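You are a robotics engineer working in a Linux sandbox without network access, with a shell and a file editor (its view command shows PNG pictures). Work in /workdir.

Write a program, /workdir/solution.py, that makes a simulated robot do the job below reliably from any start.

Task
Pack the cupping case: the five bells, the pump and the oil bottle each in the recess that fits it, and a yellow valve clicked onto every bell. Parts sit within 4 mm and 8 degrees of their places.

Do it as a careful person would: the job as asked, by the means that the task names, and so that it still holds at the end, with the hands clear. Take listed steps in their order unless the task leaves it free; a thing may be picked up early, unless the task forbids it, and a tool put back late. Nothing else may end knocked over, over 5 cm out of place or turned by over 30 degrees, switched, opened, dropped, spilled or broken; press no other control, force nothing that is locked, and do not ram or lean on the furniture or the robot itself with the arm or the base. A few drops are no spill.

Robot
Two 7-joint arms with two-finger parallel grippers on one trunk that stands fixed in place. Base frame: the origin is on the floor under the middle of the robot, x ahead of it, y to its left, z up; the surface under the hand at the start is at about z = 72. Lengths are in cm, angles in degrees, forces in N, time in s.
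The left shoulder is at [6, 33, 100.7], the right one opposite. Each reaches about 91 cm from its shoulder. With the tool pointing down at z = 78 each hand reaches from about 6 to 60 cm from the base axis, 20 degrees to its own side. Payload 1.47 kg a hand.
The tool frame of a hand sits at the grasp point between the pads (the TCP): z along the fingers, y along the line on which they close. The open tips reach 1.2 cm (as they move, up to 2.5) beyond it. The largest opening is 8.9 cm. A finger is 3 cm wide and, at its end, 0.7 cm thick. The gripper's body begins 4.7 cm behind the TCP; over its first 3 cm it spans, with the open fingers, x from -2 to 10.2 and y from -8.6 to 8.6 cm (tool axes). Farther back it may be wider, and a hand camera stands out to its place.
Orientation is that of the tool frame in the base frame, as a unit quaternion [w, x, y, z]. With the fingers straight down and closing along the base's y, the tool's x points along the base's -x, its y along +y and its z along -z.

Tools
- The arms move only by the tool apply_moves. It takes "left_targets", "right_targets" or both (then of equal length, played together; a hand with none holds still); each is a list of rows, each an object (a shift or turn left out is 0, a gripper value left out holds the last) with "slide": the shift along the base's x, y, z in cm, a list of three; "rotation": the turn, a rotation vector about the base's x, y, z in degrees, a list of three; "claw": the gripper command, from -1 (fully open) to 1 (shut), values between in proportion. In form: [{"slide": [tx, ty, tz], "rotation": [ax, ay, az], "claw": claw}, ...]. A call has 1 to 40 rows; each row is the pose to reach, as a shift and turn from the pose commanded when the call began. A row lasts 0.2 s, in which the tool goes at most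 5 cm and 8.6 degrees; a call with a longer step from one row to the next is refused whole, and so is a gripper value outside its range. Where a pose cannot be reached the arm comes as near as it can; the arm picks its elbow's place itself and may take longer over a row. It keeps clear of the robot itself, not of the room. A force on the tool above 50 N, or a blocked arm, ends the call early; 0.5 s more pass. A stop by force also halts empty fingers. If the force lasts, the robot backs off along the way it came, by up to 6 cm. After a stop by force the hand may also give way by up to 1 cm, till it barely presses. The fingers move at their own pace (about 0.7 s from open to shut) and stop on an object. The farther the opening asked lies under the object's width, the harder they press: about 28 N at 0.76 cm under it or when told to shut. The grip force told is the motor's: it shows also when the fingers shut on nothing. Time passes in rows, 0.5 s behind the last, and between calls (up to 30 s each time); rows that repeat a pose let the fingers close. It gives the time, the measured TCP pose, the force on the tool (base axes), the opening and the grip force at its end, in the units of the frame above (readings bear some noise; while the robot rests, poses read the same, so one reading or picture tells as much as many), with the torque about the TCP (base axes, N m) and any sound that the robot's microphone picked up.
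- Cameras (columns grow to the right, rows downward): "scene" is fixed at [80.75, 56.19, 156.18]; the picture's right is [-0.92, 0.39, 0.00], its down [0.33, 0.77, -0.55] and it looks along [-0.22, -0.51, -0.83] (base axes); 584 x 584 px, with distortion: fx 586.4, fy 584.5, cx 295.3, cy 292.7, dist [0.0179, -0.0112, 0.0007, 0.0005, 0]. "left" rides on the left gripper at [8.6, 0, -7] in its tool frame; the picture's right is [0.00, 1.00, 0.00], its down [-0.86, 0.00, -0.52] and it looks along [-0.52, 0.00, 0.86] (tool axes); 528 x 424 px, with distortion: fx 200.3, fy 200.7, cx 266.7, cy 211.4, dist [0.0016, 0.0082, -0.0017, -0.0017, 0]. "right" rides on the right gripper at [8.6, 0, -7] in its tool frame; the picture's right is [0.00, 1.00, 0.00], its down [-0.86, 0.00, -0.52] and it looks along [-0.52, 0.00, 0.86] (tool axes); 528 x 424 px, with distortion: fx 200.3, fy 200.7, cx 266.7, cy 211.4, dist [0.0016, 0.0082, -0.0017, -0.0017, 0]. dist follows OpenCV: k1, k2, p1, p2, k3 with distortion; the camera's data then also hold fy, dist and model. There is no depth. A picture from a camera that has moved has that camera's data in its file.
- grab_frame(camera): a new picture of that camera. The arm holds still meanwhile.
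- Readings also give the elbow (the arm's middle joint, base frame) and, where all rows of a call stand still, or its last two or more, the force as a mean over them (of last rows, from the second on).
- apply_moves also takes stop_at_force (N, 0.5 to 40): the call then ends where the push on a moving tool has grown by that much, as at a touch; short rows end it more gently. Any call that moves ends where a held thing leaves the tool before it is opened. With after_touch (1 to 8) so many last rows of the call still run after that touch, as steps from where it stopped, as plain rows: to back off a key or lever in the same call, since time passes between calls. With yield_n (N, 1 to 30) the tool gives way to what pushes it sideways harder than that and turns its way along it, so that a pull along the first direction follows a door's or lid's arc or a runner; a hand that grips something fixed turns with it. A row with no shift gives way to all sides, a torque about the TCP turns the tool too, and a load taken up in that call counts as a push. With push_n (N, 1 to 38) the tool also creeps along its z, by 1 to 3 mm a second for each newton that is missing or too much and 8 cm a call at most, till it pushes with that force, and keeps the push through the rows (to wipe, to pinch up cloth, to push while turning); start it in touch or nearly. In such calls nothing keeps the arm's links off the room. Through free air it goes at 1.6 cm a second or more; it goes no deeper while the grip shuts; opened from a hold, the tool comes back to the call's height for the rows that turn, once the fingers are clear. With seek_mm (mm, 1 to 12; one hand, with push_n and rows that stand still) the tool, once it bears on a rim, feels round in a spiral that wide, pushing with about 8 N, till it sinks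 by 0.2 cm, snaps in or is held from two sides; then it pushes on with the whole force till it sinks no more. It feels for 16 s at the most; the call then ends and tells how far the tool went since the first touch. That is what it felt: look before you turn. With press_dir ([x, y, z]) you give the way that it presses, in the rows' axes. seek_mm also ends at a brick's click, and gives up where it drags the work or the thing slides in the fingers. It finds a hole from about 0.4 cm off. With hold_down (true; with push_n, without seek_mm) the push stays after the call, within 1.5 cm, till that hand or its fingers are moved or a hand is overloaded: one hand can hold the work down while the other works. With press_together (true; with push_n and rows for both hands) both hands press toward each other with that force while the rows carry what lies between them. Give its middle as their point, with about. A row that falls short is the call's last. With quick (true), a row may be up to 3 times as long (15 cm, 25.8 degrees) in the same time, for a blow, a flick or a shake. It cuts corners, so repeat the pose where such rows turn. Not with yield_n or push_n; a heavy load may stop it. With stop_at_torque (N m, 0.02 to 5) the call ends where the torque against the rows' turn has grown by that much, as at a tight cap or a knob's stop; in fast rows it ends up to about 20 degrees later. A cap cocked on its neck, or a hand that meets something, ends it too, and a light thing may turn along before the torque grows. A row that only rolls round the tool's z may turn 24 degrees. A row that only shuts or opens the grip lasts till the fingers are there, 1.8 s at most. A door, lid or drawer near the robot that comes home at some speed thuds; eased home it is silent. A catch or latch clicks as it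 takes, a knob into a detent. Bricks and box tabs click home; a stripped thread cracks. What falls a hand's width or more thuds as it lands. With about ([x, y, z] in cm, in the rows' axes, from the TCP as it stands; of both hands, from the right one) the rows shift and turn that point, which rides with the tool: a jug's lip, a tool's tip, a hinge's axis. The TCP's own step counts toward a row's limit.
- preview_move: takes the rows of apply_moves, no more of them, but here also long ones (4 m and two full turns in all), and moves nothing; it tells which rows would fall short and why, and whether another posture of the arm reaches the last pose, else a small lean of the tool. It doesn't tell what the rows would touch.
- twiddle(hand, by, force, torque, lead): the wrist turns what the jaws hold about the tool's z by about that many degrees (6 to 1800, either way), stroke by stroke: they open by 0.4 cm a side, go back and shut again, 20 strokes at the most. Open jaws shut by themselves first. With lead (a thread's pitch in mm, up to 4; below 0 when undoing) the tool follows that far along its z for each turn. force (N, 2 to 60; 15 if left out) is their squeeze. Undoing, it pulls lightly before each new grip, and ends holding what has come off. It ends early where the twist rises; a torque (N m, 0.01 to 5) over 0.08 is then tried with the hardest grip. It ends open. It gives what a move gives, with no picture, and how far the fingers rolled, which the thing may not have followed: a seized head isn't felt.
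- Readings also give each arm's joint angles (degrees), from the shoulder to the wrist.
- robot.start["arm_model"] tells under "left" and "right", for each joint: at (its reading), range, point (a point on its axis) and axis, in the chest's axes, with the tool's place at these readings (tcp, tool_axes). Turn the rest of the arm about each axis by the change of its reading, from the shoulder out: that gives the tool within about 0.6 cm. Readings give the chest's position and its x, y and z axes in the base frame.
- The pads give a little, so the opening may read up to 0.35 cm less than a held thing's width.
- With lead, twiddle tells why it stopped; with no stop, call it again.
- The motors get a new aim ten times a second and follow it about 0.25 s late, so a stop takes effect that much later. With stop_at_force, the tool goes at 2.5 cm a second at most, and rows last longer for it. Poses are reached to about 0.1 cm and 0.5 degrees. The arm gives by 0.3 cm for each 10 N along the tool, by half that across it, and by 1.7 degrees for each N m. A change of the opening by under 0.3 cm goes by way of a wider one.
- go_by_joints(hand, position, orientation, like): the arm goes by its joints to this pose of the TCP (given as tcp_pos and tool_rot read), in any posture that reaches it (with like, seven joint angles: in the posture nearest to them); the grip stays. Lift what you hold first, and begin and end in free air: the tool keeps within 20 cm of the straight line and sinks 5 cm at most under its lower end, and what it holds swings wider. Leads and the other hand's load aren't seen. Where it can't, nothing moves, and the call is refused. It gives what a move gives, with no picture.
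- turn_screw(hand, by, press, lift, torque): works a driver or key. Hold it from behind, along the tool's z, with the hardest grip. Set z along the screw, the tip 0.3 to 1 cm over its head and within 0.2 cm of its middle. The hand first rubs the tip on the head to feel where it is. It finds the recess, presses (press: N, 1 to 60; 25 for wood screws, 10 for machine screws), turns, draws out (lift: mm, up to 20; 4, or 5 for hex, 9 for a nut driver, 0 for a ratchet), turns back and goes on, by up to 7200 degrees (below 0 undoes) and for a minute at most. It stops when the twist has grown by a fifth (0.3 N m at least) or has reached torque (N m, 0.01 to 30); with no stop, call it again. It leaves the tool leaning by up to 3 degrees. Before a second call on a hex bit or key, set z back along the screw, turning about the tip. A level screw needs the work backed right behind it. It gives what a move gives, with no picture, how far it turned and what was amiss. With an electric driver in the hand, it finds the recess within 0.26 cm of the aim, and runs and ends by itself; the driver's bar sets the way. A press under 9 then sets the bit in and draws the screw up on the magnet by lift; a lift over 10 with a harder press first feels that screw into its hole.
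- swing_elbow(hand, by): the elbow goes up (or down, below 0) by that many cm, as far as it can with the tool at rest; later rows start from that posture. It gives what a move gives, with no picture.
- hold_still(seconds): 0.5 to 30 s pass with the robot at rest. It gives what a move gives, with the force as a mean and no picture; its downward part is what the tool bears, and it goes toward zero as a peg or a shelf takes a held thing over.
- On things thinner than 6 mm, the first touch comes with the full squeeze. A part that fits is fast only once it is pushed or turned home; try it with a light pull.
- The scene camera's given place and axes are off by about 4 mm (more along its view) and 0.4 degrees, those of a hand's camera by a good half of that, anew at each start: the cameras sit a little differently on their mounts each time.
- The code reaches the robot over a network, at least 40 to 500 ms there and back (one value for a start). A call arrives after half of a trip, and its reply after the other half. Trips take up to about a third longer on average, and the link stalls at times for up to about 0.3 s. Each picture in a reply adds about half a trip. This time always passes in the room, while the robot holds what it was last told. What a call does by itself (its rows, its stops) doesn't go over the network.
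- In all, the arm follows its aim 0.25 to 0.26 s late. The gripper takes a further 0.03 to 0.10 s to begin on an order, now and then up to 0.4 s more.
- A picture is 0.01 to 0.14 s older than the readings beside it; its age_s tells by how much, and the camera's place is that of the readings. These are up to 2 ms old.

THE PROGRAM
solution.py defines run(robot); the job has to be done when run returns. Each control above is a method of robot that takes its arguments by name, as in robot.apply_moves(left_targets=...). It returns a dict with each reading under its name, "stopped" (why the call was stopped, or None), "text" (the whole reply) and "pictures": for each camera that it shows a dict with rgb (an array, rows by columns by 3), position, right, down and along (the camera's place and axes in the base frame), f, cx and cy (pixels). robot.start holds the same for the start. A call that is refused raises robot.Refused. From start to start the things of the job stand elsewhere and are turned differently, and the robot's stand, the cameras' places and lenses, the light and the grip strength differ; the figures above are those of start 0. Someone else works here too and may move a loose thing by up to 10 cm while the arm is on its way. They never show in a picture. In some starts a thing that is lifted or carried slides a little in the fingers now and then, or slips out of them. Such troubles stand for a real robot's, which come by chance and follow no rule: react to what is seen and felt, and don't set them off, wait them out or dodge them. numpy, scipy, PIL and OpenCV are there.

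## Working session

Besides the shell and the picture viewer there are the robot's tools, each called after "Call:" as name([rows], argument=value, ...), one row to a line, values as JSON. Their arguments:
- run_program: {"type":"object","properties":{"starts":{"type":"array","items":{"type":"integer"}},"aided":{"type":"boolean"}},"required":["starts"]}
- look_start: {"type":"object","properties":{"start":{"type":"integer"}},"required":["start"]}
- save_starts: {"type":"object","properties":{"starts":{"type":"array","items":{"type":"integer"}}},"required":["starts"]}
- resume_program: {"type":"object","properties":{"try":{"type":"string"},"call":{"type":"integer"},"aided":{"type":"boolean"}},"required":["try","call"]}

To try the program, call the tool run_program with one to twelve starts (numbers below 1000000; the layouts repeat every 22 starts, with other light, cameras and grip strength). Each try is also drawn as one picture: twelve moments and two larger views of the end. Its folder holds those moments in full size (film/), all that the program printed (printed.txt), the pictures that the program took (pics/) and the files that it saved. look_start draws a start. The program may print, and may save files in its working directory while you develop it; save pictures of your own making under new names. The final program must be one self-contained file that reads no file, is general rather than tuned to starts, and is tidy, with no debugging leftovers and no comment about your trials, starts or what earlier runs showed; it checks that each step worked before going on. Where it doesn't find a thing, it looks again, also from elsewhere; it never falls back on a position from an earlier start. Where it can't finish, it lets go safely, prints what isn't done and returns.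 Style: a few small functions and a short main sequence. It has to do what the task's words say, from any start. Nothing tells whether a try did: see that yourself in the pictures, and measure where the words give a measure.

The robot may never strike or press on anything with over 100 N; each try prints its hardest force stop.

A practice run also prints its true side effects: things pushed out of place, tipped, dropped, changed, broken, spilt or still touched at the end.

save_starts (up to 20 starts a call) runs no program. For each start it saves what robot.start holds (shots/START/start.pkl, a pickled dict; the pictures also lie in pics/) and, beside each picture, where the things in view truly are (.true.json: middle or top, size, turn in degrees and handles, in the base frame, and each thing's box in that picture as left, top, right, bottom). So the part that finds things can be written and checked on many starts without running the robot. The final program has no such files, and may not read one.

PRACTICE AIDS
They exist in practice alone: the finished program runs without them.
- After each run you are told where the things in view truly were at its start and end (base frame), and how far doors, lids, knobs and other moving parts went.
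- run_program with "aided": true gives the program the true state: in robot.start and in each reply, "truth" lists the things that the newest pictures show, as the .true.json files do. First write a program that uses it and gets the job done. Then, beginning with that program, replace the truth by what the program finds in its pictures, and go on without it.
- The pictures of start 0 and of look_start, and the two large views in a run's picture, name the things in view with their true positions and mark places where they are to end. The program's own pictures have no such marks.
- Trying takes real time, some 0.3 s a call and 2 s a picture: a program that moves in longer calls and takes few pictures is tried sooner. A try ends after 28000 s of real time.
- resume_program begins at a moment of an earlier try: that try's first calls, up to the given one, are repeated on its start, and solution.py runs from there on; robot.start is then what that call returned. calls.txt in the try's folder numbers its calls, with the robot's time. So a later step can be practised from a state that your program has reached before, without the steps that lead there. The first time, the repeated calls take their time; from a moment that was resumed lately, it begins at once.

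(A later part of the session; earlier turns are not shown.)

Call:
run_program(starts=[1108,1109,1110,1111,1112,1113,1114,1115], aided=true)

```text
start 1108: the program ran to its end; ended at 978 s after 462 calls; force stops 0; side effects: none; picture: runs/030_start1108/film.png
truly, at the start (base frame, cm): largest cupping bell middle [78.3, -13.8, 76.1], turned -101.0 degrees; large cupping bell middle [55.8, 33.0, 76.1], turned 83.0 degrees; medium cupping bell middle [89.0, 29.9, 75.2], turned -90.0 degrees; small cupping bell middle [52.8, -19.3, 76.1], turned 23.0 degrees; smallest cupping bell middle [48.0, -6.2, 76.1], turned -16.0 degrees; cupping pump middle [44.1, 19.0, 73.9], turned -9.0 degrees; mugwort oil bottle middle [76.6, 32.0, 76.1], turned -36.0 degrees; cupping valve middle [46.8, 26.2, 74.1], turned -13.0 degrees; cupping valve middle [69.8, -12.6, 74.1], turned -95.0 degrees; cupping valve middle [61.4, 23.8, 74.1], turned -61.0 degrees; cupping valve middle [54.3, -9.8, 74.1], turned -95.0 degrees; cupping valve middle [46.8, -18.3, 74.1], turned 114.0 degrees; cupping work board middle [63.5, 6.0, 72.4], turned -90.0 degrees; cupping case middle [67.5, 6.0, 74.2], turned -90.0 degrees; green t-shirt middle [58.9, -36.0, 74.6]
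truly, at the end (base frame, cm): largest cupping bell middle [71.9, 14.9, 77.3], turned -114.0 degrees; large cupping bell middle [72.4, 5.4, 77.3], turned 41.0 degrees; medium cupping bell middle [72.4, -3.5, 77.3], turned -123.0 degrees; small cupping bell middle [64.6, 15.9, 77.3], turned 63.0 degrees; smallest cupping bell middle [65.4, 9.0, 77.3], turned -20.0 degrees; cupping pump middle [60.3, 5.4, 75.3], turned -90.0 degrees; mugwort oil bottle middle [65.8, -4.1, 77.3], turned -90.0 degrees; cupping valve middle [72.4, 5.4, 80.7], turned -73.0 degrees; cupping valve middle [65.4, 9.0, 80.6], turned -64.0 degrees; cupping valve middle [72.4, -3.5, 80.6], turned 2.0 degrees; cupping valve middle [71.9, 14.9, 80.7], turned -3.0 degrees; cupping valve middle [64.6, 15.9, 80.6], turned 106.0 degrees; green t-shirt middle [58.9, -36.0, 74.6]; yellow t-shirt middle [59.6, 50.4, 75.0]
truly, parts that move: flat batteries drawer slides from 0 (shut) to 90 (open) mm: 0 at the start, 0 to 0 on the way, 0 at the end; spare pegs drawer slides from 0 (shut) to 90 (open) mm: 0 at the start, 0 to 0 on the way, 0 at the end; rubber bands drawer slides from 0 (shut) to 90 (open) mm: 0 at the start, 0 to 0 on the way, 0 at the end; odds and ends drawer slides from 0 (shut) to 90 (open) mm: 0 at the start, 0 to 0 on the way, 0 at the end
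  (practice drop: 5.1 cm bell)
Looking again: the 5.1 cm bell slipped out of the fingers.
  (practice drop: pump)
Looking again: dropped.
  (practice drop: valve)
Looking again: dropped.
The case is packed.
pictures 100 calls 462 robot 978 s real 1079 s

start 1109: the program ran to its end; ended at 2133 s after 931 calls; force stops 0; side effects: none; picture: runs/030_start1109/film.png
truly, at the start (base frame, cm): largest cupping bell middle [70.5, -20.4, 76.1], turned -48.0 degrees; large cupping bell middle [86.2, 19.0, 75.2], turned 54.0 degrees; medium cupping bell middle [72.6, 26.3, 76.1], turned -172.0 degrees; small cupping bell middle [53.6, -22.9, 76.1], turned 33.0 degrees; smallest cupping bell middle [86.8, -20.6, 75.2], turned 99.0 degrees; cupping pump middle [44.2, 20.9, 73.9], turned 136.0 degrees; mugwort oil bottle middle [65.7, 21.4, 76.1], turned 86.0 degrees; cupping valve middle [44.5, -20.6, 72.9], turned -82.0 degrees; cupping valve middle [59.2, -29.2, 73.2], turned 156.0 degrees; cupping valve middle [43.8, 9.6, 72.9], turned -82.0 degrees; cupping valve middle [84.6, -1.2, 73.2], turned 0.0 degrees; cupping valve middle [63.0, -18.3, 74.1], turned 24.0 degrees; cupping work board middle [63.5, 1.0, 72.4], turned -90.0 degrees; cupping case middle [67.5, 1.0, 74.2], turned -90.0 degrees; green t-shirt middle [58.9, -41.0, 74.6]; yellow t-shirt middle [59.6, 45.4, 75.0]
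truly, at the end (base frame, cm): largest cupping bell middle [71.7, 10.0, 77.3], turned -36.0 degrees; large cupping bell middle [72.4, 0.4, 77.3], turned -173.0 degrees; medium cupping bell middle [72.4, -8.4, 77.3], turned 165.0 degrees; small cupping bell middle [64.6, 11.0, 77.3], turned -145.0 degrees; smallest cupping bell middle [95.0, -7.0, 73.5], turned -111.0 degrees; cupping pump middle [60.3, 0.6, 75.3], turned -91.0 degrees; mugwort oil bottle middle [65.7, -9.0, 77.3], turned -90.0 degrees; cupping valve middle [64.6, 11.0, 80.6], turned 56.0 degrees; cupping valve middle [72.4, 0.4, 80.7], turned -177.0 degrees; cupping valve middle [72.4, -8.4, 80.7], turned 170.0 degrees; cupping valve middle [43.4, 7.9, 72.9], turned -13.0 degrees; cupping valve middle [71.7, 10.0, 80.7], turned 52.0 degrees; green t-shirt middle [58.9, -41.0, 74.6]; yellow t-shirt middle [59.6, 45.4, 75.0]
truly, parts that move: flat batteries drawer slides from 0 (shut) to 90 (open) mm: 0 at the start, 0 to 0 on the way, 0 at the end; spare pegs drawer slides from 0 (shut) to 90 (open) mm: 0 at the start, 0 to 0 on the way, 0 at the end; odds and ends drawer slides from 0 (shut) to 90 (open) mm: 0 at the start, 0 to 0 on the way, 0 at the end; rubber bands drawer slides from 0 (shut) to 90 (open) mm: 0 at the start, 0 to 0 on the way, 0 at the end
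Looking again: stopped in row 9 (left hand): the held thing left the tool; the commanded pose is now the measured one.
Looking again: the valve is not where it was.
  (practice drop: valve)
Looking again: the valve is not where it was.
Looking again: the 3.7 cm bell slipped out of the fingers.
  (practice drop: 3.0 cm bell)
Looking again: dropped.
  (practice drop: valve)
Looking again: dropped.
Looking again: something is in the way to the 3.7 cm bell.
Looking again: something is in the way to the 3.7 cm bell.
Looking again: something is in the way to the 3.7 cm bell.
Looking again: something is in the way to the 3.7 cm bell.
Looking again: something is in the way to the 3.7 cm bell.
Looking again: something is in the way to the 3.7 cm bell.
Not done: 3.0 cm bell into its recess; valve onto the 3.0 cm bell
pictures 238 calls 931 robot 2133 s real 2354 s

start 1110: the program ran to its end; ended at 1176 s after 586 calls; force stops 0; side effects: none; picture: runs/030_start1110/film.png
truly, at the start (base frame, cm): largest cupping bell middle [76.6, -21.6, 76.1], turned -79.0 degrees; large cupping bell middle [83.2, 30.8, 75.6], turned 109.0 degrees; medium cupping bell middle [86.9, 11.4, 75.2], turned -104.0 degrees; small cupping bell middle [49.7, -4.7, 76.1], turned 52.0 degrees; smallest cupping bell middle [52.6, 2.3, 76.1], turned 20.0 degrees; cupping pump middle [48.7, 31.0, 74.1], turned 26.0 degrees; mugwort oil bottle middle [40.7, 19.9, 75.2], turned -142.0 degrees; cupping valve middle [48.3, 8.6, 74.1], turned 87.0 degrees; cupping valve middle [63.4, -20.2, 74.1], turned 12.0 degrees; cupping valve middle [52.8, -22.4, 74.1], turned 131.0 degrees; cupping valve middle [84.7, -0.6, 73.2], turned 87.0 degrees; cupping valve middle [38.8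, 4.2, 73.2], turned 85.0 degrees; cupping work board middle [63.5, 6.0, 72.4], turned -90.0 degrees; green t-shirt middle [58.9, -36.0, 74.6]; cupping case middle [67.5, 6.0, 74.2], turned -90.0 degrees
truly, at the end (base frame, cm): largest cupping bell middle [71.8, 15.0, 77.3], turned -37.0 degrees; large cupping bell middle [72.4, 5.5, 77.3], turned 72.0 degrees; medium cupping bell middle [72.4, -3.4, 77.3], turned -12.0 degrees; small cupping bell middle [64.7, 16.0, 77.3], turned 62.0 degrees; smallest cupping bell middle [65.4, 9.0, 77.3], turned 13.0 degrees; cupping pump middle [60.3, 5.5, 75.3], turned -90.0 degrees; mugwort oil bottle middle [65.7, -4.1, 77.3], turned -91.0 degrees; cupping valve middle [72.4, -3.4, 80.7], turned 66.0 degrees; cupping valve middle [65.4, 9.0, 80.6], turned 57.0 degrees; cupping valve middle [71.8, 15.0, 80.7], turned -173.0 degrees; cupping valve middle [64.7, 16.0, 80.6], turned 68.0 degrees; cupping valve middle [72.4, 5.5, 80.7], turned 103.0 degrees; green t-shirt middle [58.9, -36.0, 74.6]; yellow t-shirt middle [59.6, 50.4, 75.0]
truly, parts that move: flat batteries drawer slides from 0 (shut) to 90 (open) mm: 0 at the start, 0 to 0 on the way, 0 at the end; spare pegs drawer slides from 0 (shut) to 90 (open) mm: 0 at the start, 0 to 0 on the way, 0 at the end; rubber bands drawer slides from 0 (shut) to 90 (open) mm: 0 at the start, 0 to 0 on the way, 0 at the end
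  (practice drop: valve)
Looking again: dropped.
  (practice drop: 5.1 cm bell)
Looking again: the 5.1 cm bell does not go in.
  (practice drop: 4.4 cm bell)
Looking again: dropped.
The case is packed.
pictures 105 calls 586 robot 1175 s real 1333 s

start 1111: the program ran to its end; ended at 1090 s after 581 calls; force stops 0; side effects: none; picture: runs/030_start1111/film.png
truly, at the start (base frame, cm): largest cupping bell middle [74.7, -20.6, 76.1], turned 84.0 degrees; large cupping bell middle [84.1, 33.1, 75.2], turned -130.0 degrees; medium cupping bell middle [67.8, 24.4, 76.1], turned 25.0 degrees; small cupping bell middle [50.0, -1.0, 76.1], turned -47.0 degrees; smallest cupping bell middle [90.4, -19.1, 75.2], turned -149.0 degrees; cupping pump middle [50.7, 23.1, 74.1], turned 91.0 degrees; mugwort oil bottle middle [60.6, 31.5, 75.2], turned 9.0 degrees; cupping valve middle [47.0, -20.2, 74.1], turned 32.0 degrees; cupping valve middle [38.8, -3.5, 73.2], turned 9.0 degrees; cupping valve middle [48.5, 7.6, 74.1], turned 114.0 degrees; cupping valve middle [37.1, 16.6, 73.2], turned -124.0 degrees; cupping valve middle [85.4, -14.3, 73.2], turned 22.0 degrees; green t-shirt middle [58.9, -41.0, 74.6]; cupping work board middle [63.5, 1.0, 72.4], turned -90.0 degrees; cupping case middle [67.5, 1.0, 74.2], turned -90.0 degrees; yellow t-shirt middle [59.6, 45.4, 75.0]
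truly, at the end (base frame, cm): largest cupping bell middle [71.8, 9.9, 77.3], turned 99.0 degrees; large cupping bell middle [72.4, 0.6, 77.3], turned -163.0 degrees; medium cupping bell middle [72.4, -8.4, 77.3], turned 1.0 degrees; small cupping bell middle [64.6, 11.1, 77.3], turned -25.0 degrees; smallest cupping bell middle [65.4, 4.0, 77.3], turned -126.0 degrees; cupping pump middle [60.4, 0.4, 75.3], turned -90.0 degrees; mugwort oil bottle middle [65.8, -9.0, 77.3], turned -90.0 degrees; cupping valve middle [71.8, 9.9, 80.7], turned 79.0 degrees; cupping valve middle [64.6, 11.1, 80.6], turned 86.0 degrees; cupping valve middle [65.4, 4.0, 80.6], turned 115.0 degrees; cupping valve middle [72.4, -8.4, 80.6], turned -168.0 degrees; cupping valve middle [72.4, 0.6, 80.7], turned 89.0 degrees; green t-shirt middle [58.9, -41.0, 74.6]; yellow t-shirt middle [59.6, 45.4, 75.0]
truly, parts that move: flat batteries drawer slides from 0 (shut) to 90 (open) mm: 0 at the start, 0 to 0 on the way, 0 at the end; spare pegs drawer slides from 0 (shut) to 90 (open) mm: 0 at the start, 0 to 0 on the way, 0 at the end; odds and ends drawer slides from 0 (shut) to 90 (open) mm: 0 at the start, 0 to 0 on the way, 0 at the end; rubber bands drawer slides from 0 (shut) to 90 (open) mm: 0 at the start, 0 to 0 on the way, 0 at the end
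Looking again: the oil bottle is not in its place.
  (practice drop: oil bottle)
Looking again: dropped.
  (practice drop: valve)
  (practice drop: valve)
Looking again: dropped.
The case is packed.
pictures 110 calls 581 robot 1090 s real 1248 s

start 1112: the program ran to its end; ended at 1927 s after 898 calls; force stops 0; side effects: none; picture: runs/030_start1112/film.png
truly, at the start (base frame, cm): largest cupping bell middle [77.3, -14.7, 76.1], turned -123.0 degrees; large cupping bell middle [77.0, 38.9, 76.1], turned -55.0 degrees; medium cupping bell middle [42.5, 25.0, 75.2], turned -167.0 degrees; small cupping bell middle [61.5, -10.6, 76.1], turned 6.0 degrees; smallest cupping bell middle [58.2, -17.9, 76.1], turned -177.0 degrees; cupping pump middle [63.9, 35.2, 74.1], turned -11.0 degrees; mugwort oil bottle middle [43.2, 16.1, 75.2], turned -113.0 degrees; cupping valve middle [85.4, 28.7, 74.1], turned -134.0 degrees; cupping valve middle [72.3, -6.6, 74.1], turned -94.0 degrees; cupping valve middle [43.3, -1.0, 73.2], turned 65.0 degrees; cupping valve middle [48.9, 6.8, 72.9], turned 15.0 degrees; cupping valve middle [48.4, -5.8, 73.2], turned 27.0 degrees; green t-shirt middle [63.9, -31.0, 74.6]
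truly, at the end (base frame, cm): largest cupping bell middle [96.9, 18.7, 75.2], turned -113.0 degrees; large cupping bell middle [77.3, 10.5, 77.3], turned -79.0 degrees; medium cupping bell middle [77.4, 1.6, 77.3], turned 164.0 degrees; small cupping bell middle [69.5, 21.2, 77.3], turned -60.0 degrees; smallest cupping bell middle [70.3, 13.9, 77.3], turned -113.0 degrees; cupping pump middle [65.3, 10.6, 75.4], turned -90.0 degrees; mugwort oil bottle middle [70.7, 1.0, 77.3], turned -91.0 degrees; cupping valve middle [77.3, 10.5, 80.7], turned -166.0 degrees; cupping valve middle [77.4, 1.6, 80.7], turned -155.0 degrees; cupping valve middle [69.5, 21.2, 80.6], turned 97.0 degrees; cupping valve middle [48.9, 6.8, 72.9], turned 15.0 degrees; cupping valve middle [70.3, 13.9, 80.6], turned 41.0 degrees; green t-shirt middle [63.9, -31.0, 74.6]; yellow t-shirt middle [64.6, 55.4, 75.0]
  (practice drop: 5.8 cm bell)
Looking again: dropped.
  (practice drop: 3.7 cm bell)
Looking again: dropped.
  (practice drop: pump)
Looking again: the pump slipped out of the fingers.
Looking again: the fingers cannot get at the 5.8 cm bell.
Looking again: the fingers cannot get at the 5.8 cm bell.
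Looking again: the fingers cannot get at the 5.8 cm bell.
Looking again: the fingers cannot get at the 5.8 cm bell.
Looking again: the fingers cannot get at the 5.8 cm bell.
Looking again: the fingers cannot get at the 5.8 cm bell.
Looking again: the fingers cannot get at the 5.8 cm bell.
Looking again: the fingers cannot get at the 5.8 cm bell.
Looking again: the fingers cannot get at the 5.8 cm bell.
Looking again: the fingers cannot get at the 5.8 cm bell.
Not done: 5.8 cm bell into its recess; valve onto the 5.8 cm bell
pictures 219 calls 898 robot 1927 s real 2104 s

start 1113: the program ran to its end; ended at 1133 s after 558 calls; force stops 0; side effects: none; picture: runs/030_start1113/film.png
truly, at the start (base frame, cm): largest cupping bell middle [83.6, -12.7, 75.2], turned -78.0 degrees; large cupping bell middle [65.5, 34.5, 76.1], turned 176.0 degrees; medium cupping bell middle [79.4, 26.2, 76.1], turned 14.0 degrees; small cupping bell middle [42.4, -17.8, 75.2], turned -45.0 degrees; smallest cupping bell middle [72.4, -26.3, 73.4], turned 11.0 degrees; cupping pump middle [43.6, 29.7, 73.8], turned -128.0 degrees; mugwort oil bottle middle [69.2, 23.6, 76.1], turned -155.0 degrees; cupping valve middle [61.7, -11.2, 74.1], turned -52.0 degrees; cupping valve middle [53.4, 21.5, 74.1], turned 151.0 degrees; cupping valve middle [38.1, 4.6, 73.2], turned 156.0 degrees; cupping valve middle [51.7, -16.3, 74.1], turned 21.0 degrees; cupping valve middle [45.3, -4.7, 73.2], turned -137.0 degrees; green t-shirt middle [58.9, -36.0, 74.6]; cupping work board middle [63.5, 6.0, 72.4], turned -90.0 degrees; cupping case middle [67.5, 6.0, 74.2], turned -90.0 degrees; yellow t-shirt middle [59.6, 50.4, 75.0]
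truly, at the end (base frame, cm): largest cupping bell middle [71.9, 15.0, 77.3], turned -64.0 degrees; large cupping bell middle [72.5, 5.6, 77.3], turned 151.0 degrees; medium cupping bell middle [72.4, -3.4, 77.3], turned -16.0 degrees; small cupping bell middle [64.6, 16.0, 77.3], turned -4.0 degrees; smallest cupping bell middle [65.4, 9.0, 77.3], turned 30.0 degrees; cupping pump middle [60.4, 5.4, 75.3], turned -90.0 degrees; mugwort oil bottle middle [65.7, -4.1, 77.3], turned -91.0 degrees; cupping valve middle [72.4, -3.4, 80.7], turned -113.0 degrees; cupping valve middle [65.4, 9.0, 80.6], turned 150.0 degrees; cupping valve middle [71.9, 15.0, 80.7], turned -161.0 degrees; cupping valve middle [64.6, 16.0, 80.6], turned 53.0 degrees; cupping valve middle [72.5, 5.6, 80.7], turned -107.0 degrees; green t-shirt middle [58.9, -36.0, 74.6]; yellow t-shirt middle [59.6, 50.4, 75.0]
truly, parts that move: spare pegs drawer slides from 0 (shut) to 90 (open) mm: 0 at the start, 0 to 0 on the way, 0 at the end; flat batteries drawer slides from 0 (shut) to 90 (open) mm: 0 at the start, 0 to 0 on the way, 0 at the end; rubber bands drawer slides from 0 (shut) to 90 (open) mm: 0 at the start, 0 to 0 on the way, 0 at the end; odds and ends drawer slides from 0 (shut) to 90 (open) mm: 0 at the start, 0 to 0 on the way, 0 at the end
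  (practice drop: 3.7 cm bell)
Looking again: the 3.7 cm bell does not go in.
  (practice drop: pump)
Looking again: dropped.
  (practice drop: oil bottle)
Looking again: the oil bottle slipped out of the fingers.
The case is packed.
pictures 105 calls 558 robot 1133 s real 1321 s

start 1114: the program ran to its end; ended at 1199 s after 599 calls; force stops 0; side effects: none; picture: runs/030_start1114/film.png
truly, at the start (base frame, cm): largest cupping bell middle [84.0, -20.1, 75.2], turned -102.0 degrees; large cupping bell middle [70.4, 26.6, 76.1], turned 168.0 degrees; medium cupping bell middle [53.8, 26.2, 76.1], turned 90.0 degrees; small cupping bell middle [49.0, -18.0, 76.1], turned -14.0 degrees; smallest cupping bell middle [58.4, -16.6, 76.1], turned 149.0 degrees; cupping pump middle [49.8, 10.5, 74.1], turned -88.0 degrees; mugwort oil bottle middle [73.2, 39.2, 73.3], turned 76.0 degrees; cupping valve middle [65.8, -17.3, 74.1], turned 139.0 degrees; cupping valve middle [36.0, 12.2, 73.2], turned 133.0 degrees; cupping valve middle [72.9, -16.1, 74.1], turned -88.0 degrees; cupping valve middle [51.9, 21.6, 74.1], turned -180.0 degrees; cupping valve middle [40.5, 24.1, 73.2], turned 33.0 degrees; cupping work board middle [63.5, 6.0, 72.4], turned -90.0 degrees; cupping case middle [67.5, 6.0, 74.2], turned -90.0 degrees; green t-shirt middle [58.9, -36.0, 74.6]; yellow t-shirt middle [59.6, 50.4, 75.0]
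truly, at the end (base frame, cm): largest cupping bell middle [71.8, 15.1, 77.3], turned -55.0 degrees; large cupping bell middle [72.4, 5.4, 77.3], turned 139.0 degrees; medium cupping bell middle [72.4, -3.5, 77.3], turned 43.0 degrees; small cupping bell middle [64.5, 15.9, 77.3], turned 21.0 degrees; smallest cupping bell middle [65.3, 8.9, 77.3], turned 162.0 degrees; cupping pump middle [60.3, 5.5, 75.3], turned -89.0 degrees; mugwort oil bottle middle [65.8, -4.0, 77.3], turned -90.0 degrees; cupping valve middle [65.3, 8.9, 80.6], turned 159.0 degrees; cupping valve middle [64.5, 15.9, 80.6], turned 80.0 degrees; cupping valve middle [72.4, -3.5, 80.6], turned -84.0 degrees; cupping valve middle [72.4, 5.4, 80.7], turned 168.0 degrees; cupping valve middle [71.8, 15.1, 80.7], turned 6.0 degrees; green t-shirt middle [58.9, -36.0, 74.6]; yellow t-shirt middle [59.6, 50.4, 75.0]
truly, parts that move: flat batteries drawer slides from 0 (shut) to 90 (open) mm: 0 at the start, 0 to 0 on the way, 0 at the end; spare pegs drawer slides from 0 (shut) to 90 (open) mm: 0 at the start, 0 to 0 on the way, 0 at the end; rubber bands drawer slides from 0 (shut) to 90 (open) mm: 0 at the start, 0 to 0 on the way, 0 at the end; odds and ends drawer slides from 0 (shut) to 90 (open) mm: 0 at the start, 0 to 0 on the way, 0 at the end
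Looking again: stopped in row 11 (left hand): the held thing left the tool; the commanded pose is now the measured one.
  (practice drop: valve)
Looking again: dropped.
  (practice drop: valve)
Looking again: dropped.
  (practice drop: valve)
Looking again: dropped.
The case is packed.
pictures 119 calls 599 robot 1199 s real 1414 s

start 1115: the program ran to its end; ended at 1044 s after 540 calls; force stops 0; side effects: none; picture: runs/030_start1115/film.png
truly, at the start (base frame, cm): largest cupping bell middle [84.5, 1.9, 75.2], turned 117.0 degrees; large cupping bell middle [59.9, 28.8, 76.1], turned -114.0 degrees; medium cupping bell middle [86.6, 13.3, 75.2], turned -33.0 degrees; small cupping bell middle [41.1, -5.1, 73.8], turned 86.0 degrees; smallest cupping bell middle [54.8, -16.0, 76.1], turned 92.0 degrees; cupping pump middle [43.0, 24.1, 73.8], turned -39.0 degrees; mugwort oil bottle middle [41.9, 7.2, 73.0], turned -94.0 degrees; cupping valve middle [68.9, 31.1, 74.1], turned 156.0 degrees; cupping valve middle [72.7, 32.2, 74.1], turned 101.0 degrees; cupping valve middle [43.0, -17.4, 73.2], turned 106.0 degrees; cupping valve middle [53.4, 10.5, 74.1], turned -44.0 degrees; cupping valve middle [40.1, 2.2, 73.2], turned 68.0 degrees; green t-shirt middle [58.9, -36.0, 74.6]; cupping work board middle [63.5, 6.0, 72.4], turned -90.0 degrees; cupping case middle [67.5, 6.0, 74.2], turned -90.0 degrees
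truly, at the end (base frame, cm): largest cupping bell middle [71.8, 15.0, 77.3], turned -171.0 degrees; large cupping bell middle [72.4, 5.4, 77.3], turned -144.0 degrees; medium cupping bell middle [72.4, -3.6, 77.3], turned -40.0 degrees; small cupping bell middle [64.6, 16.0, 77.3], turned -91.0 degrees; smallest cupping bell middle [65.5, 9.0, 77.3], turned 118.0 degrees; cupping pump middle [60.4, 5.5, 75.3], turned -90.0 degrees; mugwort oil bottle middle [65.8, -4.1, 77.3], turned -90.0 degrees; cupping valve middle [64.6, 16.0, 80.6], turned 145.0 degrees; cupping valve middle [71.8, 15.0, 80.7], turned 145.0 degrees; cupping valve middle [72.4, 5.4, 80.7], turned -74.0 degrees; cupping valve middle [65.5, 9.0, 80.6], turned 51.0 degrees; green t-shirt middle [58.9, -36.0, 74.6]; yellow t-shirt middle [59.6, 50.4, 75.0]
truly, parts that move: spare pegs drawer slides from 0 (shut) to 90 (open) mm: 0 at the start, 0 to 0 on the way, 0 at the end; rubber bands drawer slides from 0 (shut) to 90 (open) mm: 0 at the start, 0 to 0 on the way, 0 at the end; odds and ends drawer slides from 0 (shut) to 90 (open) mm: 0 at the start, 0 to 0 on the way, 0 at the end
  (practice drop: 5.8 cm bell)
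Looking again: dropped.
  (practice drop: 3.0 cm bell)
Looking again: the 3.0 cm bell slipped out of the fingers.
  (practice drop: oil bottle)
Looking again: dropped.
The case is packed.
pictures 107 calls 540 robot 1044 s real 1198 s
```

```bash
cd /workdir; cp dev/main_v22.py solution.py
```

```text
(no output)
```

```bash
cd /workdir; diff solution.py dev/main_v22.py && echo solution=v22; for s in 1109 1112; do echo == $s; grep -v "picture" runs/030_start$s/log.txt | awk '/STROKE|PLAN|PRINT|seen|SURVEY|left:/ {print NR": "substr($0,1,190)}' | sed 's/\[array.*real/real/' | head -120; done
```

```text
solution=v22
== 1109
21: SURVEY case [67.54  1.05 75.45] [0.   0.   0.05] real 117
34:    left: ['5.8 cm bell into its recess', '5.1 cm bell into its recess', '4.4 cm bell into its recess', '3.7 cm bell into its recess', '3.0 cm bell into its recess', 'pump into its recess', '
35: PLAN 5.1 cm bell [86.22 18.98 75.17] t0  left w 5.0 [ 85.9  19.0 75.5] ti  40 ro  0 tw   0 re 58 -> [ 42.0  -2.4 75.5] ti  40 ro  0 tw  29 re 30 STAGE
37:   seen 5.1 cm bell [86.16 18.96 75.18] t0 ERR [-0.04 -0.04 -0.02] true t0 y54.0 s0.89
48: PRINT Looking again: stopped in row 9 (left hand): the held thing left the tool; the commanded pose is now the measured one.
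67: SURVEY case [67.51  1.03 75.45] [0.   0.   0.05] real 232
80:    left: ['5.8 cm bell into its recess', '5.1 cm bell into its recess', '4.4 cm bell into its recess', '3.7 cm bell into its recess', '3.0 cm bell into its recess', 'pump into its recess', '
81: PLAN valve [84.6  -1.22 73.25] t0  right w 1.9 [ 83.9  -1.4 75.2] ti  45 ro  0 tw  -5 re 59 -> [ 42.2  -3.3 75.2] ti  45 ro  0 tw  50 re 31 STAGE
83: PRINT Looking again: the valve is not where it was.
100: SURVEY case [67.55  1.03 75.45] [0.   0.   0.03] real 334
113:    left: ['5.8 cm bell into its recess', '5.1 cm bell into its recess', '4.4 cm bell into its recess', '3.7 cm bell into its recess', '3.0 cm bell into its recess', 'pump into its recess', '
114: PLAN valve [84.59 -1.19 73.25] t0  right w 1.9 [ 83.9  -1.5 75.2] ti  45 ro  0 tw   5 re 59 -> [ 42.2  -3.3 75.2] ti  45 ro  0 tw  50 re 31 STAGE
116:   seen valve [84.6  -1.25 73.25] t0 ERR [ 0.   -0.05  0.05] true t0 y0.0 s0.41
128: PRINT CHAOS drop valve [42.25 -3.28 83.87]
134: PRINT Looking again: the valve is not where it was.
154: SURVEY case [67.57  1.   75.45] [-0.    0.    0.03] real 456
167:    left: ['5.8 cm bell into its recess', '5.1 cm bell into its recess', '4.4 cm bell into its recess', '3.7 cm bell into its recess', '3.0 cm bell into its recess', 'pump into its recess', '
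168: PLAN 5.8 cm bell [ 70.58 -20.44  76.07] t0  right w 5.7 [ 70.5 -20.4 77.3] ti  30 ro  0 tw   5 re 45 -> [ 71.7   9.9 78.5] ti  29 ro  0 tw  -3 re 58 5.8 cm bell into its recess
170:   seen 5.8 cm bell [ 70.56 -20.43  76.1 ] t1 ERR [ 0.06 -0.03  0.  ] true t0 y-48.0 s0.88
192: PLAN 5.1 cm bell [88.73 27.51 74.4 ] t129  left w 5.0 [ 88.2  27.5 76.1] ti -40 ro-11 tw-126 re 62 -> [ 40.4  -4.5 75.7] ti  68 ro  0 tw  47 re 35 STAGE
195:   seen 5.1 cm bell [88.62 27.34 74.46] t129 ERR [ 0.02 -0.16 -0.04] true t132 y-136.0 s0.87
212:   seen 5.1 cm bell [39.82 -4.98 75.19] t1 ERR [ 0.02  0.02 -0.01] true t0 y178.0 s0.89
217: PLAN 5.1 cm bell [39.82 -4.98 75.19] t1  left w 5.0 [ 39.9  -5.1 76.5] ti  25 ro  0 tw   5 re 32 -> [ 72.4   0.4 78.6] ti  24 ro  0 tw  -3 re 55 5.1 cm bell into its recess
219:   seen 5.1 cm bell [39.89 -5.02 75.2 ] t0 ERR [ 0.09 -0.02 -0.  ] true t0 y178.0 s0.83
240: PLAN 4.4 cm bell [72.65 26.32 76.07] t0  left w 4.300000000000001 [ 72.6  26.3 77.3] ti  30 ro  0 tw  -2 re 47 -> [ 72.3  -8.5 78.5] ti  29 ro  0 tw   2 re 58 4.4 cm bell into its recess
242:   seen 4.4 cm bell [72.62 26.18 76.08] t0 ERR [ 0.02 -0.12 -0.02] true t0 y-172.0 s0.87
264: PLAN 3.7 cm bell [ 53.67 -22.94  76.07] t0  right w 3.6 [ 54.0 -22.8 77.3] ti  19 ro  0 tw   6 re 33 -> [ 64.8  11.1 78.5] ti  19 ro  0 tw  -6 re 57 3.7 cm bell into its recess
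266:   seen 3.7 cm bell [ 53.67 -22.92  76.08] t0 ERR [ 0.07 -0.02 -0.02] true t0 y33.0 s0.84
282: PRINT Looking again: the 3.7 cm bell slipped out of the fingers.
300: SURVEY case [67.56  1.02 75.45] [-0.    0.    0.08] real 747
313:    left: ['3.7 cm bell into its recess', '3.0 cm bell into its recess', 'pump into its recess', 'oil bottle into its recess', 'valve onto the 5.8 cm bell', 'valve onto the 5.1 cm bell', 'val
314: PLAN 3.7 cm bell [66.33 18.18 74.69] t91  NONE
315: PLAN 3.0 cm bell [ 86.88 -20.65  75.17] t0  right w 2.9 [ 86.2 -20.7 76.6] ti  40 ro  0 tw  -3 re 57 -> [ 64.8   3.7 78.7] ti  39 ro  0 tw  -1 re 45 3.0 cm bell into its recess
317:   seen 3.0 cm bell [ 86.82 -20.68  75.17] t0 ERR [ 0.02 -0.08 -0.03] true t0 y99.0 s0.83
325: PRINT CHAOS drop 3.0 cm bell [74.11 -9.45 86.14]
331: PRINT Looking again: dropped.
347: SURVEY case [67.56  1.03 75.45] [-0.    0.    0.05] real 849
360:    left: ['3.7 cm bell into its recess', '3.0 cm bell into its recess', 'pump into its recess', 'oil bottle into its recess', 'valve onto the 5.8 cm bell', 'valve onto the 5.1 cm bell', 'val
361: PLAN 3.0 cm bell [95.14 -7.03 73.56] t90  NONE
362: PLAN 3.7 cm bell [66.36 18.19 74.69] t91  NONE
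363: PLAN 3.0 cm bell [95.14 -7.03 73.56] t90  NONE
364: PLAN pump [44.26 20.92 73.84] t5  left w 2.5 [ 45.0  20.2 76.2] ti   4 ro  0 tw -26 re 31 -> [ 60.4   1.7 78.3] ti   0 ro  0 tw 119 re 55 pump into its recess
366:   seen pump [44.24 20.9  73.82] t5 ERR [ 0.04  0.   -0.08] true t5 y136.0 s0.87
399: PLAN oil bottle [65.74 21.45 76.1 ] t0  left w 2.1 [ 65.7  21.4 78.1] ti  30 ro  0 tw  96 re 55 -> [ 65.7  -8.8 79.3] ti  30 ro  0 tw -54 re 58 oil bottle into its recess
401:   seen oil bottle [65.67 21.44 76.11] t1 ERR [-0.03 -0.06  0.01] true t0 y87.0 s0.65
426: PLAN valve [ 63.11 -18.29  74.15] t0  left w 1.9 [ 63.0 -18.2 76.2] ti  30 ro  0 tw  -1 re 56 -> [ 71.6  10.0 82.8] ti  30 ro  0 tw   4 re 49 valve onto the 5.8 cm bell
428:   seen valve [ 63.   -18.29  74.15] t0 ERR [-0.    0.01  0.05] true t0 y24.0 s0.66
451: PLAN valve [ 59.33 -29.21  73.25] t0  right w 1.9 [ 59.3 -28.7 75.3] ti  39 ro  0 tw -92 re 49 -> [ 71.9   0.2 82.7] ti  40 ro  0 tw   3 re 50 valve onto the 5.1 cm bell
453:   seen valve [ 59.37 -29.16  73.25] t0 ERR [0.17 0.04 0.05] true t0 y156.0 s0.44
461: PRINT CHAOS drop valve [ 66.01 -10.52  85.75]
467: PRINT Looking again: dropped.
486: SURVEY case [67.57  1.01 75.45] [-0.    0.    0.06] real 1099
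499:    left: ['3.7 cm bell into its recess', '3.0 cm bell into its recess', 'valve onto the 5.1 cm bell', 'valve onto the 4.4 cm bell', 'valve onto the 3.7 cm bell', 'valve onto the 3.0 cm bell'
500: PLAN 3.0 cm bell [95.15 -7.07 73.44] t91  NONE
501: PLAN 3.7 cm bell [66.34 18.16 74.69] t91  left w 3.6 [ 64.0  19.6 76.5] ti  18 ro 14 tw  -5 re 45 -> [ 39.5  -4.2 75.6] ti  19 ro  0 tw  48 re 37 STAGE
503:   seen 3.7 cm bell [66.32 18.07 74.71] t91 ERR [ 0.02 -0.13  0.01] true t91 y-87.0 s0.86
510: PRINT Looking again: something is in the way to the 3.7 cm bell.
532: SURVEY case [67.58  1.   75.45] [0.   0.   0.03] real 1265
545:    left: ['3.7 cm bell into its recess', '3.0 cm bell into its recess', 'valve onto the 5.1 cm bell', 'valve onto the 4.4 cm bell', 'valve onto the 3.7 cm bell', 'valve onto the 3.0 cm bell'
546: PLAN 3.0 cm bell [95.23 -7.08 73.44] t91  NONE
547: PLAN 3.0 cm bell [95.23 -7.08 73.44] t91  NONE
548: PLAN valve [ 74.44 -25.01  73.8 ] t90  right w 1.9 [ 74.9 -24.5 75.6] ti   0 ro  0 tw  37 re 61 -> [ 41.3  -3.5 74.9] ti  64 ro  0 tw -84 re 44 STAGE
550:   seen valve [ 74.48 -25.03  73.8 ] t90 ERR [ 0.08 -0.03 -0.  ] true t90 y-46.0 s0.69
567:   seen valve [41.64 -3.84 73.25] t0 ERR [0.04 0.06 0.05] true t0 y171.0 s0.71
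572: PLAN valve [41.64 -3.84 73.25] t0  left w 1.9 [ 41.6  -3.8 75.3] ti  29 ro  0 tw   0 re 31 -> [ 72.2   0.5 82.8] ti  30 ro  0 tw  -3 re 53 valve onto the 5.1 cm bell
574:   seen valve [41.53 -3.92 73.25] t0 ERR [-0.07 -0.02  0.05] true t0 y171.0 s0.52
598: PLAN valve [43.76 10.68 72.9 ] t90  left w 2.5 [ 43.6  11.5 74.7] ti   0 ro  0 tw -50 re 35 -> [ 41.5  -4.5 74.7] ti   0 ro  0 tw  46 re 44 STAGE
600:   seen valve [43.76 10.74 72.9 ] t90 ERR [0.06 0.04 0.  ] true t90 y97.0 s0.63
616:   seen valve [42.31 -4.27 72.9 ] t90 ERR [0.01 0.03 0.  ] true t90 y180.0 s0.67
619: PLAN valve [42.31 -4.27 72.9 ] t90  right w 1.9 [ 42.3  -5.5 74.8] ti  60 ro  0 tw  52 re 31 -> [ 71.0  -7.0 81.9] ti -29 ro  0 tw 113 re 58 valve onto the 4.4 cm bell
621:   seen valve [42.38 -4.42 72.9 ] t90 ERR [ 0.08 -0.12  0.  ] true t90 y180.0 s0.71
646: PLAN 3.7 cm bell [66.39 18.17 74.69] t91  left w 3.6 [ 64.2  19.6 76.7] ti  23 ro 14 tw  -5 re 43 -> [ 40.4  -2.7 75.9] ti  24 ro  0 tw   1 re 31 STAGE
648:   seen 3.7 cm bell [66.4  18.21 74.69] t91 ERR [0.1  0.11 0.09] true t91 y-88.0 s0.88
655: PRINT Looking again: something is in the way to the 3.7 cm bell.
673: SURVEY case [67.52  1.02 75.45] [0.   0.   0.01] real 1598
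686:    left: ['3.7 cm bell into its recess', '3.0 cm bell into its recess', 'valve onto the 3.7 cm bell', 'valve onto the 3.0 cm bell']
687: PLAN 3.0 cm bell [95.03 -7.01 73.57] t90  NONE
688: PLAN 3.0 cm bell [95.03 -7.01 73.57] t90  NONE
689: PLAN 3.7 cm bell [66.37 18.13 74.69] t91  left w 3.6 [ 64.0  19.7 76.6] ti  28 ro 14 tw  -5 re 41 -> [ 39.2  -4.2 75.7] ti  29 ro  0 tw  48 re 35 STAGE
691:   seen 3.7 cm bell [66.37 18.24 74.69] t91 ERR [-0.03  0.04 -0.01] true t91 y-88.0 s0.83
698: PRINT Looking again: something is in the way to the 3.7 cm bell.
717: SURVEY case [67.58  1.02 75.45] [-0.   -0.    0.11] real 1704
730:    left: ['3.7 cm bell into its recess', '3.0 cm bell into its recess', 'valve onto the 3.7 cm bell', 'valve onto the 3.0 cm bell']
731: PLAN 3.0 cm bell [95.21 -7.08 73.44] t91  NONE
732: PLAN 3.0 cm bell [95.21 -7.08 73.44] t91  NONE
733: PLAN 3.7 cm bell [66.45 18.15 74.68] t91  left w 3.6 [ 64.3  19.6 76.7] ti  23 ro 15 tw  -6 re 43 -> [ 39.6  -4.2 75.9] ti  24 ro  0 tw  47 re 36 STAGE
735:   seen 3.7 cm bell [66.5  18.16 74.7 ] t91 ERR [ 0.1  -0.04  0.1 ] true t91 y-89.0 s0.87
742: PRINT Looking again: something is in the way to the 3.7 cm bell.
761: SURVEY case [67.58  1.02 75.45] [-0.   -0.    0.01] real 1813
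774:    left: ['3.7 cm bell into its recess', '3.0 cm bell into its recess', 'valve onto the 3.7 cm bell', 'valve onto the 3.0 cm bell']
775: PLAN 3.0 cm bell [95.16 -7.08 73.44] t91  NONE
776: PLAN 3.0 cm bell [95.16 -7.08 73.44] t91  NONE
777: PLAN 3.7 cm bell [66.49 18.14 74.69] t91  left w 3.6 [ 64.5  19.6 76.8] ti  29 ro 14 tw  -7 re 42 -> [ 42.2  -1.8 75.9] ti  29 ro  0 tw -46 re 35 STAGE
779:   seen 3.7 cm bell [66.43 18.25 74.69] t91 ERR [-0.07  0.05  0.09] true t91 y-90.0 s0.83
786: PRINT Looking again: something is in the way to the 3.7 cm bell.
803: SURVEY case [67.55  1.02 75.45] [-0.   -0.    0.01] real 1919
816:    left: ['3.7 cm bell into its recess', '3.0 cm bell into its recess', 'valve onto the 3.7 cm bell', 'valve onto the 3.0 cm bell']
817: PLAN 3.0 cm bell [95.11 -7.09 73.44] t91  NONE
818: PLAN 3.0 cm bell [95.11 -7.09 73.44] t91  NONE
819: PLAN 3.7 cm bell [66.52 18.15 74.69] t91  left w 3.6 [ 64.4  19.7 76.7] ti  33 ro 14 tw  -6 re 40 -> [ 42.2  -1.6 75.8] ti  34 ro  0 tw -46 re 34 STAGE
821:   seen 3.7 cm bell [66.48 18.21 74.69] t91 ERR [-0.02  0.01  0.09] true t91 y-90.0 s0.83
828: PRINT Looking again: something is in the way to the 3.7 cm bell.
849: SURVEY case [67.59  1.02 75.45] [ 0.   -0.    0.05] real 2032
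862:    left: ['3.7 cm bell into its recess', '3.0 cm bell into its recess', 'valve onto the 3.7 cm bell', 'valve onto the 3.0 cm bell']
863: PLAN 3.0 cm bell [95.21 -7.05 73.44] t91  NONE
864: PLAN 3.0 cm bell [95.21 -7.05 73.44] t91  NONE
865: PLAN 3.7 cm bell [66.63 18.18 74.69] t91  left w 3.6 [ 64.8  19.3 77.0] ti   9 ro 15 tw   0 re 49 -> [ 40.8  -5.7 76.1] ti   8 ro  0 tw  93 re 44 STAGE
867:   seen 3.7 cm bell [66.62 18.23 74.69] t91 ERR [0.02 0.03 0.09] true t91 y-92.0 s0.88
883:   seen 3.7 cm bell [42.04 -4.02 73.78] t91 ERR [ 0.04 -0.02 -0.02] true t91 y-40.0 s0.88
886: PLAN 3.7 cm bell [42.04 -4.02 73.78] t91  right w 3.6 [ 42.6  -3.4 75.3] ti -26 ro  0 tw   8 re 50 -> [ 63.1  10.5 78.1] ti  65 ro  0 tw -22 re 45 3.7 cm bell into its recess
888:   seen 3.7 cm bell [42.11 -4.09 73.78] t91 ERR [ 0.11 -0.09 -0.02] true t91 y-40.0 s0.85
925: SURVEY case [67.52  1.03 75.45] [ 0.  0. -0.] real 2212
938:    left: ['3.0 cm bell into its recess', 'valve onto the 3.7 cm bell', 'valve onto the 3.0 cm bell']
939: PLAN 3.0 cm bell [95.09 -7.1  73.44] t91  NONE
940: PLAN 3.0 cm bell [95.09 -7.1  73.44] t91  NONE
941: PLAN valve [ 44.55 -20.6   72.9 ] t90  left w 1.9 [ 43.5 -20.7 74.7] ti  60 ro  0 tw  62 re 52 -> [ 64.6  12.7 81.8] ti -29 ro  0 tw 109 re 51 valve onto the 3.7 cm bell
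943:   seen valve [ 44.46 -20.64  72.9 ] t90 ERR [-0.04 -0.04  0.  ] true t90 y-82.0 s0.67
981: SURVEY case [67.59  1.06 75.45] [0.   0.   0.05] real 2354
994:    left: ['3.0 cm bell into its recess', 'valve onto the 3.0 cm bell']
995: PRINT Not done: 3.0 cm bell into its recess; valve onto the 3.0 cm bell
== 1112
21: SURVEY case [72.42 11.02 75.45] [-0.    0.    0.04] real 131
34:    left: ['5.8 cm bell into its recess', '5.1 cm bell into its recess', '4.4 cm bell into its recess', '3.7 cm bell into its recess', '3.0 cm bell into its recess', 'pump into its recess', '
35: PLAN valve [85.27 28.67 74.25] t5  left w 1.9 [ 84.8  28.4 76.3] ti  39 ro -3 tw  17 re 57 -> [ 43.3 -16.5 75.3] ti  34 ro  0 tw  -7 re 40 STAGE
37:   seen valve [85.29 28.65 74.23] t5 ERR [-0.11 -0.05  0.13] true t0 y-134.0 s0.61
55:   seen valve [ 43.36 -16.84  73.25] t0 ERR [-0.04  0.06  0.05] true t0 y153.0 s0.61
60: PLAN 5.8 cm bell [ 77.25 -14.7   76.08] t0  left w 5.7 [ 76.5 -14.2 77.1] ti  49 ro  0 tw   2 re 58 -> [ 75.7  20.2 78.3] ti  49 ro  0 tw  -4 re 44 5.8 cm bell into its recess
63:   seen 5.8 cm bell [ 77.18 -14.62  76.09] t0 ERR [-0.12  0.08 -0.01] true t0 y-123.0 s0.84
76: PRINT CHAOS drop 5.8 cm bell [75.38 20.18 85.58]
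82: PRINT Looking again: dropped.
101: SURVEY case [72.41 11.   75.45] [-0.    0.   -0.02] real 331
114:    left: ['5.8 cm bell into its recess', '5.1 cm bell into its recess', '4.4 cm bell into its recess', '3.7 cm bell into its recess', '3.0 cm bell into its recess', 'pump into its recess', '
120: PLAN 5.8 cm bell [96.84 18.61 75.17] t0  NONE
132: PLAN 5.8 cm bell [96.84 18.61 75.17] t0  NONE
133: PLAN 5.1 cm bell [76.9  38.84 76.08] t0  left w 5.0 [ 77.0  38.9 77.4] ti  25 ro  0 tw   0 re 53 -> [ 77.3  10.5 78.6] ti  25 ro  0 tw   2 re 56 5.1 cm bell into its recess
135:   seen 5.1 cm bell [76.87 38.86 76.09] t1 ERR [-0.13 -0.04 -0.01] true t0 y-55.0 s0.87
159: PLAN 4.4 cm bell [42.42 25.03 75.17] t0  right w 4.300000000000001 [ 42.3  24.8 76.4] ti  35 ro  0 tw  -4 re 46 -> [ 76.9   1.4 78.5] ti  34 ro  0 tw   4 re 57 4.4 cm bell into its recess
162:   seen 4.4 cm bell [42.38 25.   75.17] t1 ERR [-0.12  0.   -0.03] true t0 y-167.0 s0.86
187: PLAN 3.7 cm bell [ 61.35 -10.71  76.07] t0  left w 3.6 [ 61.6 -11.0 77.3] ti  20 ro  0 tw  -4 re 54 -> [ 69.8  20.8 78.5] ti  20 ro  0 tw  -4 re 48 3.7 cm bell into its recess
189:   seen 3.7 cm bell [ 61.37 -10.53  76.09] t0 ERR [-0.13  0.07 -0.01] true t0 y6.0 s0.86
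199: PRINT CHAOS drop 3.7 cm bell [61.82 -9.71 85.36]
205: PRINT Looking again: dropped.
222: SURVEY case [72.42 11.   75.45] [-0.    0.   -0.05] real 554
235:    left: ['5.8 cm bell into its recess', '3.7 cm bell into its recess', '3.0 cm bell into its recess', 'pump into its recess', 'oil bottle into its recess', 'valve onto the 5.8 cm bell', 'va
241: PLAN 5.8 cm bell [96.84 18.6  75.17] t0  NONE
253: PLAN 5.8 cm bell [96.84 18.6  75.17] t0  NONE
254: PLAN 3.7 cm bell [60.26 -5.3  74.69] t91  left w 3.6 [ 60.6  -6.4 76.5] ti  16 ro  0 tw -37 re 54 -> [ 56.2 -10.1 76.5] ti  16 ro  0 tw -49 re 54 STAGE
256:   seen 3.7 cm bell [60.29 -5.28 74.7 ] t91 ERR [-0.11  0.02 -0.  ] true t91 y17.0 s0.77
275:   seen 3.7 cm bell [56.08 -8.92 74.7 ] t91 ERR [-0.02 -0.02  0.1 ] true t91 y0.0 s0.82
278: PLAN 3.7 cm bell [56.08 -8.92 74.7 ] t91  right w 3.6 [ 56.1  -7.9 76.2] ti -31 ro  0 tw  62 re 55 -> [ 68.4  19.9 78.3] ti  59 ro  0 tw   4 re 53 3.7 cm bell into its recess
280:   seen 3.7 cm bell [56.04 -8.89 74.69] t91 ERR [-0.06  0.01  0.09] true t91 y0.0 s0.80
308: PLAN 3.0 cm bell [ 58.07 -17.9   76.07] t0  left w 2.9 [ 58.0 -17.6 77.4] ti  24 ro  0 tw -35 re 56 -> [ 69.8  14.1 78.6] ti  24 ro  0 tw   1 re 48 3.0 cm bell into its recess
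310:   seen 3.0 cm bell [ 58.15 -17.83  76.08] t0 ERR [-0.05  0.07 -0.02] true t0 y-177.0 s0.74
334: PLAN pump [63.89 35.19 74.17] t2  left w 2.5 [ 63.9  35.1 76.2] ti   0 ro -1 tw -13 re 49 -> [ 65.2  10.5 78.1] ti   0 ro  0 tw -69 re 55 pump into its recess
336:   seen pump [63.83 35.18 74.18] t1 ERR [-0.07 -0.02  0.08] true t0 y-11.0 s0.85
351: PRINT CHAOS drop pump [65.16 10.69 82.79]
357: PRINT Looking again: the pump slipped out of the fingers.
374: SURVEY case [72.45 11.   75.45] [-0.    0.    0.05] real 849
387:    left: ['5.8 cm bell into its recess', 'oil bottle into its recess', 'valve onto the 5.8 cm bell', 'valve onto the 5.1 cm bell', 'valve onto the 4.4 cm bell', 'valve onto the 3.7 cm bell',
393: PLAN 5.8 cm bell [96.9  18.68 75.16] t0  NONE
399: PLAN 5.8 cm bell [96.9  18.68 75.16] t0  NONE
400: PLAN oil bottle [43.08 16.16 75.2 ] t0  right w 2.7 [ 43.3  16.1 77.0] ti  24 ro  0 tw -80 re 53 -> [ 70.9   1.0 79.1] ti  24 ro  0 tw -27 re 56 oil bottle into its recess
402:   seen oil bottle [43.03 16.12 75.2 ] t0 ERR [-0.17  0.02 -0.  ] true t0 y-113.0 s0.60
426: PLAN valve [ 43.34 -16.96  73.25] t0  left w 1.9 [ 43.3 -16.9 75.3] ti  30 ro  0 tw  -4 re 42 -> [ 77.1  10.5 82.7] ti  30 ro  0 tw   2 re 54 valve onto the 5.1 cm bell
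428:   seen valve [ 43.38 -16.9   73.25] t0 ERR [-0.02 -0.    0.05] true t0 y153.0 s0.57
452: PLAN valve [72.22 -6.56 74.15] t0  right w 1.9 [ 72.2  -6.9 76.2] ti  34 ro  0 tw  67 re 59 -> [ 77.0   1.5 82.7] ti  34 ro  0 tw   4 re 57 valve onto the 4.4 cm bell
454:   seen valve [72.18 -6.55 74.15] t0 ERR [-0.12  0.05  0.05] true t0 y-94.0 s0.68
478: PLAN valve [43.2  -1.02 73.25] t0  left w 1.9 [ 43.3  -1.2 75.2] ti  15 ro  0 tw  -3 re 36 -> [ 69.6  21.0 82.6] ti  15 ro  0 tw  -4 re 51 valve onto the 3.7 cm bell
480:   seen valve [43.22 -1.03 73.25] t0 ERR [-0.08 -0.03  0.05] true t0 y65.0 s0.66
503: PLAN valve [48.31 -5.8  73.25] t0  left w 1.9 [ 48.3  -5.8 75.2] ti  20 ro  0 tw  -1 re 41 -> [ 70.2  13.9 82.6] ti  19 ro  0 tw -13 re 51 valve onto the 3.0 cm bell
505:   seen valve [48.31 -5.76 73.25] t0 ERR [-0.09  0.04  0.05] true t0 y27.0 s0.55
545: SURVEY case [72.42 11.   75.45] [-0.    0.    0.01] real 1163
558:    left: ['5.8 cm bell into its recess', 'valve onto the 5.8 cm bell']
564: PLAN 5.8 cm bell [96.82 18.63 75.18] t0  NONE
570: PLAN 5.8 cm bell [96.82 18.63 75.18] t0  NONE
571: PRINT Looking again: the fingers cannot get at the 5.8 cm bell.
586: SURVEY case [72.44 11.02 75.45] [ 0.   -0.    0.03] real 1304
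599:    left: ['5.8 cm bell into its recess', 'valve onto the 5.8 cm bell']
605: PLAN 5.8 cm bell [96.86 18.65 75.18] t0  NONE
611: PLAN 5.8 cm bell [96.86 18.65 75.18] t0  NONE
612: PRINT Looking again: the fingers cannot get at the 5.8 cm bell.
630: SURVEY case [72.45 11.01 75.45] [-0.   -0.   -0.02] real 1396
643:    left: ['5.8 cm bell into its recess', 'valve onto the 5.8 cm bell']
649: PLAN 5.8 cm bell [96.85 18.64 75.17] t0  NONE
655: PLAN 5.8 cm bell [96.85 18.64 75.17] t0  NONE
656: PRINT Looking again: the fingers cannot get at the 5.8 cm bell.
671: SURVEY case [72.43 11.01 75.45] [-0.   -0.    0.01] real 1476
684:    left: ['5.8 cm bell into its recess', 'valve onto the 5.8 cm bell']
690: PLAN 5.8 cm bell [96.87 18.63 75.17] t0  NONE
696: PLAN 5.8 cm bell [96.87 18.63 75.17] t0  NONE
697: PRINT Looking again: the fingers cannot get at the 5.8 cm bell.
713: SURVEY case [72.45 11.01 75.45] [-0.   -0.    0.04] real 1563
726:    left: ['5.8 cm bell into its recess', 'valve onto the 5.8 cm bell']
732: PLAN 5.8 cm bell [96.86 18.65 75.17] t0  NONE
738: PLAN 5.8 cm bell [96.86 18.65 75.17] t0  NONE
739: PRINT Looking again: the fingers cannot get at the 5.8 cm bell.
756: SURVEY case [72.43 10.99 75.45] [-0.   -0.    0.01] real 1661
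769:    left: ['5.8 cm bell into its recess', 'valve onto the 5.8 cm bell']
775: PLAN 5.8 cm bell [96.83 18.64 75.17] t0  NONE
781: PLAN 5.8 cm bell [96.83 18.64 75.17] t0  NONE
782: PRINT Looking again: the fingers cannot get at the 5.8 cm bell.
801: SURVEY case [72.44 11.01 75.45] [-0.   -0.    0.02] real 1754
814:    left: ['5.8 cm bell into its recess', 'valve onto the 5.8 cm bell']
820: PLAN 5.8 cm bell [96.86 18.65 75.17] t0  NONE
826: PLAN 5.8 cm bell [96.86 18.65 75.17] t0  NONE
827: PRINT Looking again: the fingers cannot get at the 5.8 cm bell.
843: SURVEY case [72.42 11.   75.45] [-0.   -0.    0.01] real 1842
856:    left: ['5.8 cm bell into its recess', 'valve onto the 5.8 cm bell']
862: PLAN 5.8 cm bell [96.83 18.67 75.17] t0  NONE
868: PLAN 5.8 cm bell [96.83 18.67 75.17] t0  NONE
869: PRINT Looking again: the fingers cannot get at the 5.8 cm bell.
885: SURVEY case [72.45 11.01 75.45] [ 0.   -0.    0.05] real 1928
898:    left: ['5.8 cm bell into its recess', 'valve onto the 5.8 cm bell']
904: PLAN 5.8 cm bell [96.85 18.63 75.17] t0  NONE
910: PLAN 5.8 cm bell [96.85 18.63 75.17] t0  NONE
911: PRINT Looking again: the fingers cannot get at the 5.8 cm bell.
927: SURVEY case [72.42 11.02 75.45] [-0.   -0.    0.02] real 2019
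940:    left: ['5.8 cm bell into its recess', 'valve onto the 5.8 cm bell']
946: PLAN 5.8 cm bell [96.82 18.65 75.18] t0  NONE
952: PLAN 5.8 cm bell [96.82 18.65 75.18] t0  NONE
953: PRINT Looking again: the fingers cannot get at the 5.8 cm bell.
968: SURVEY case [72.44 11.   75.45] [-0. -0.  0.] real 2104
981:    left: ['5.8 cm bell into its recess', 'valve onto the 5.8 cm bell']
982: PRINT Not done: 5.8 cm bell into its recess; valve onto the 5.8 cm bell
```

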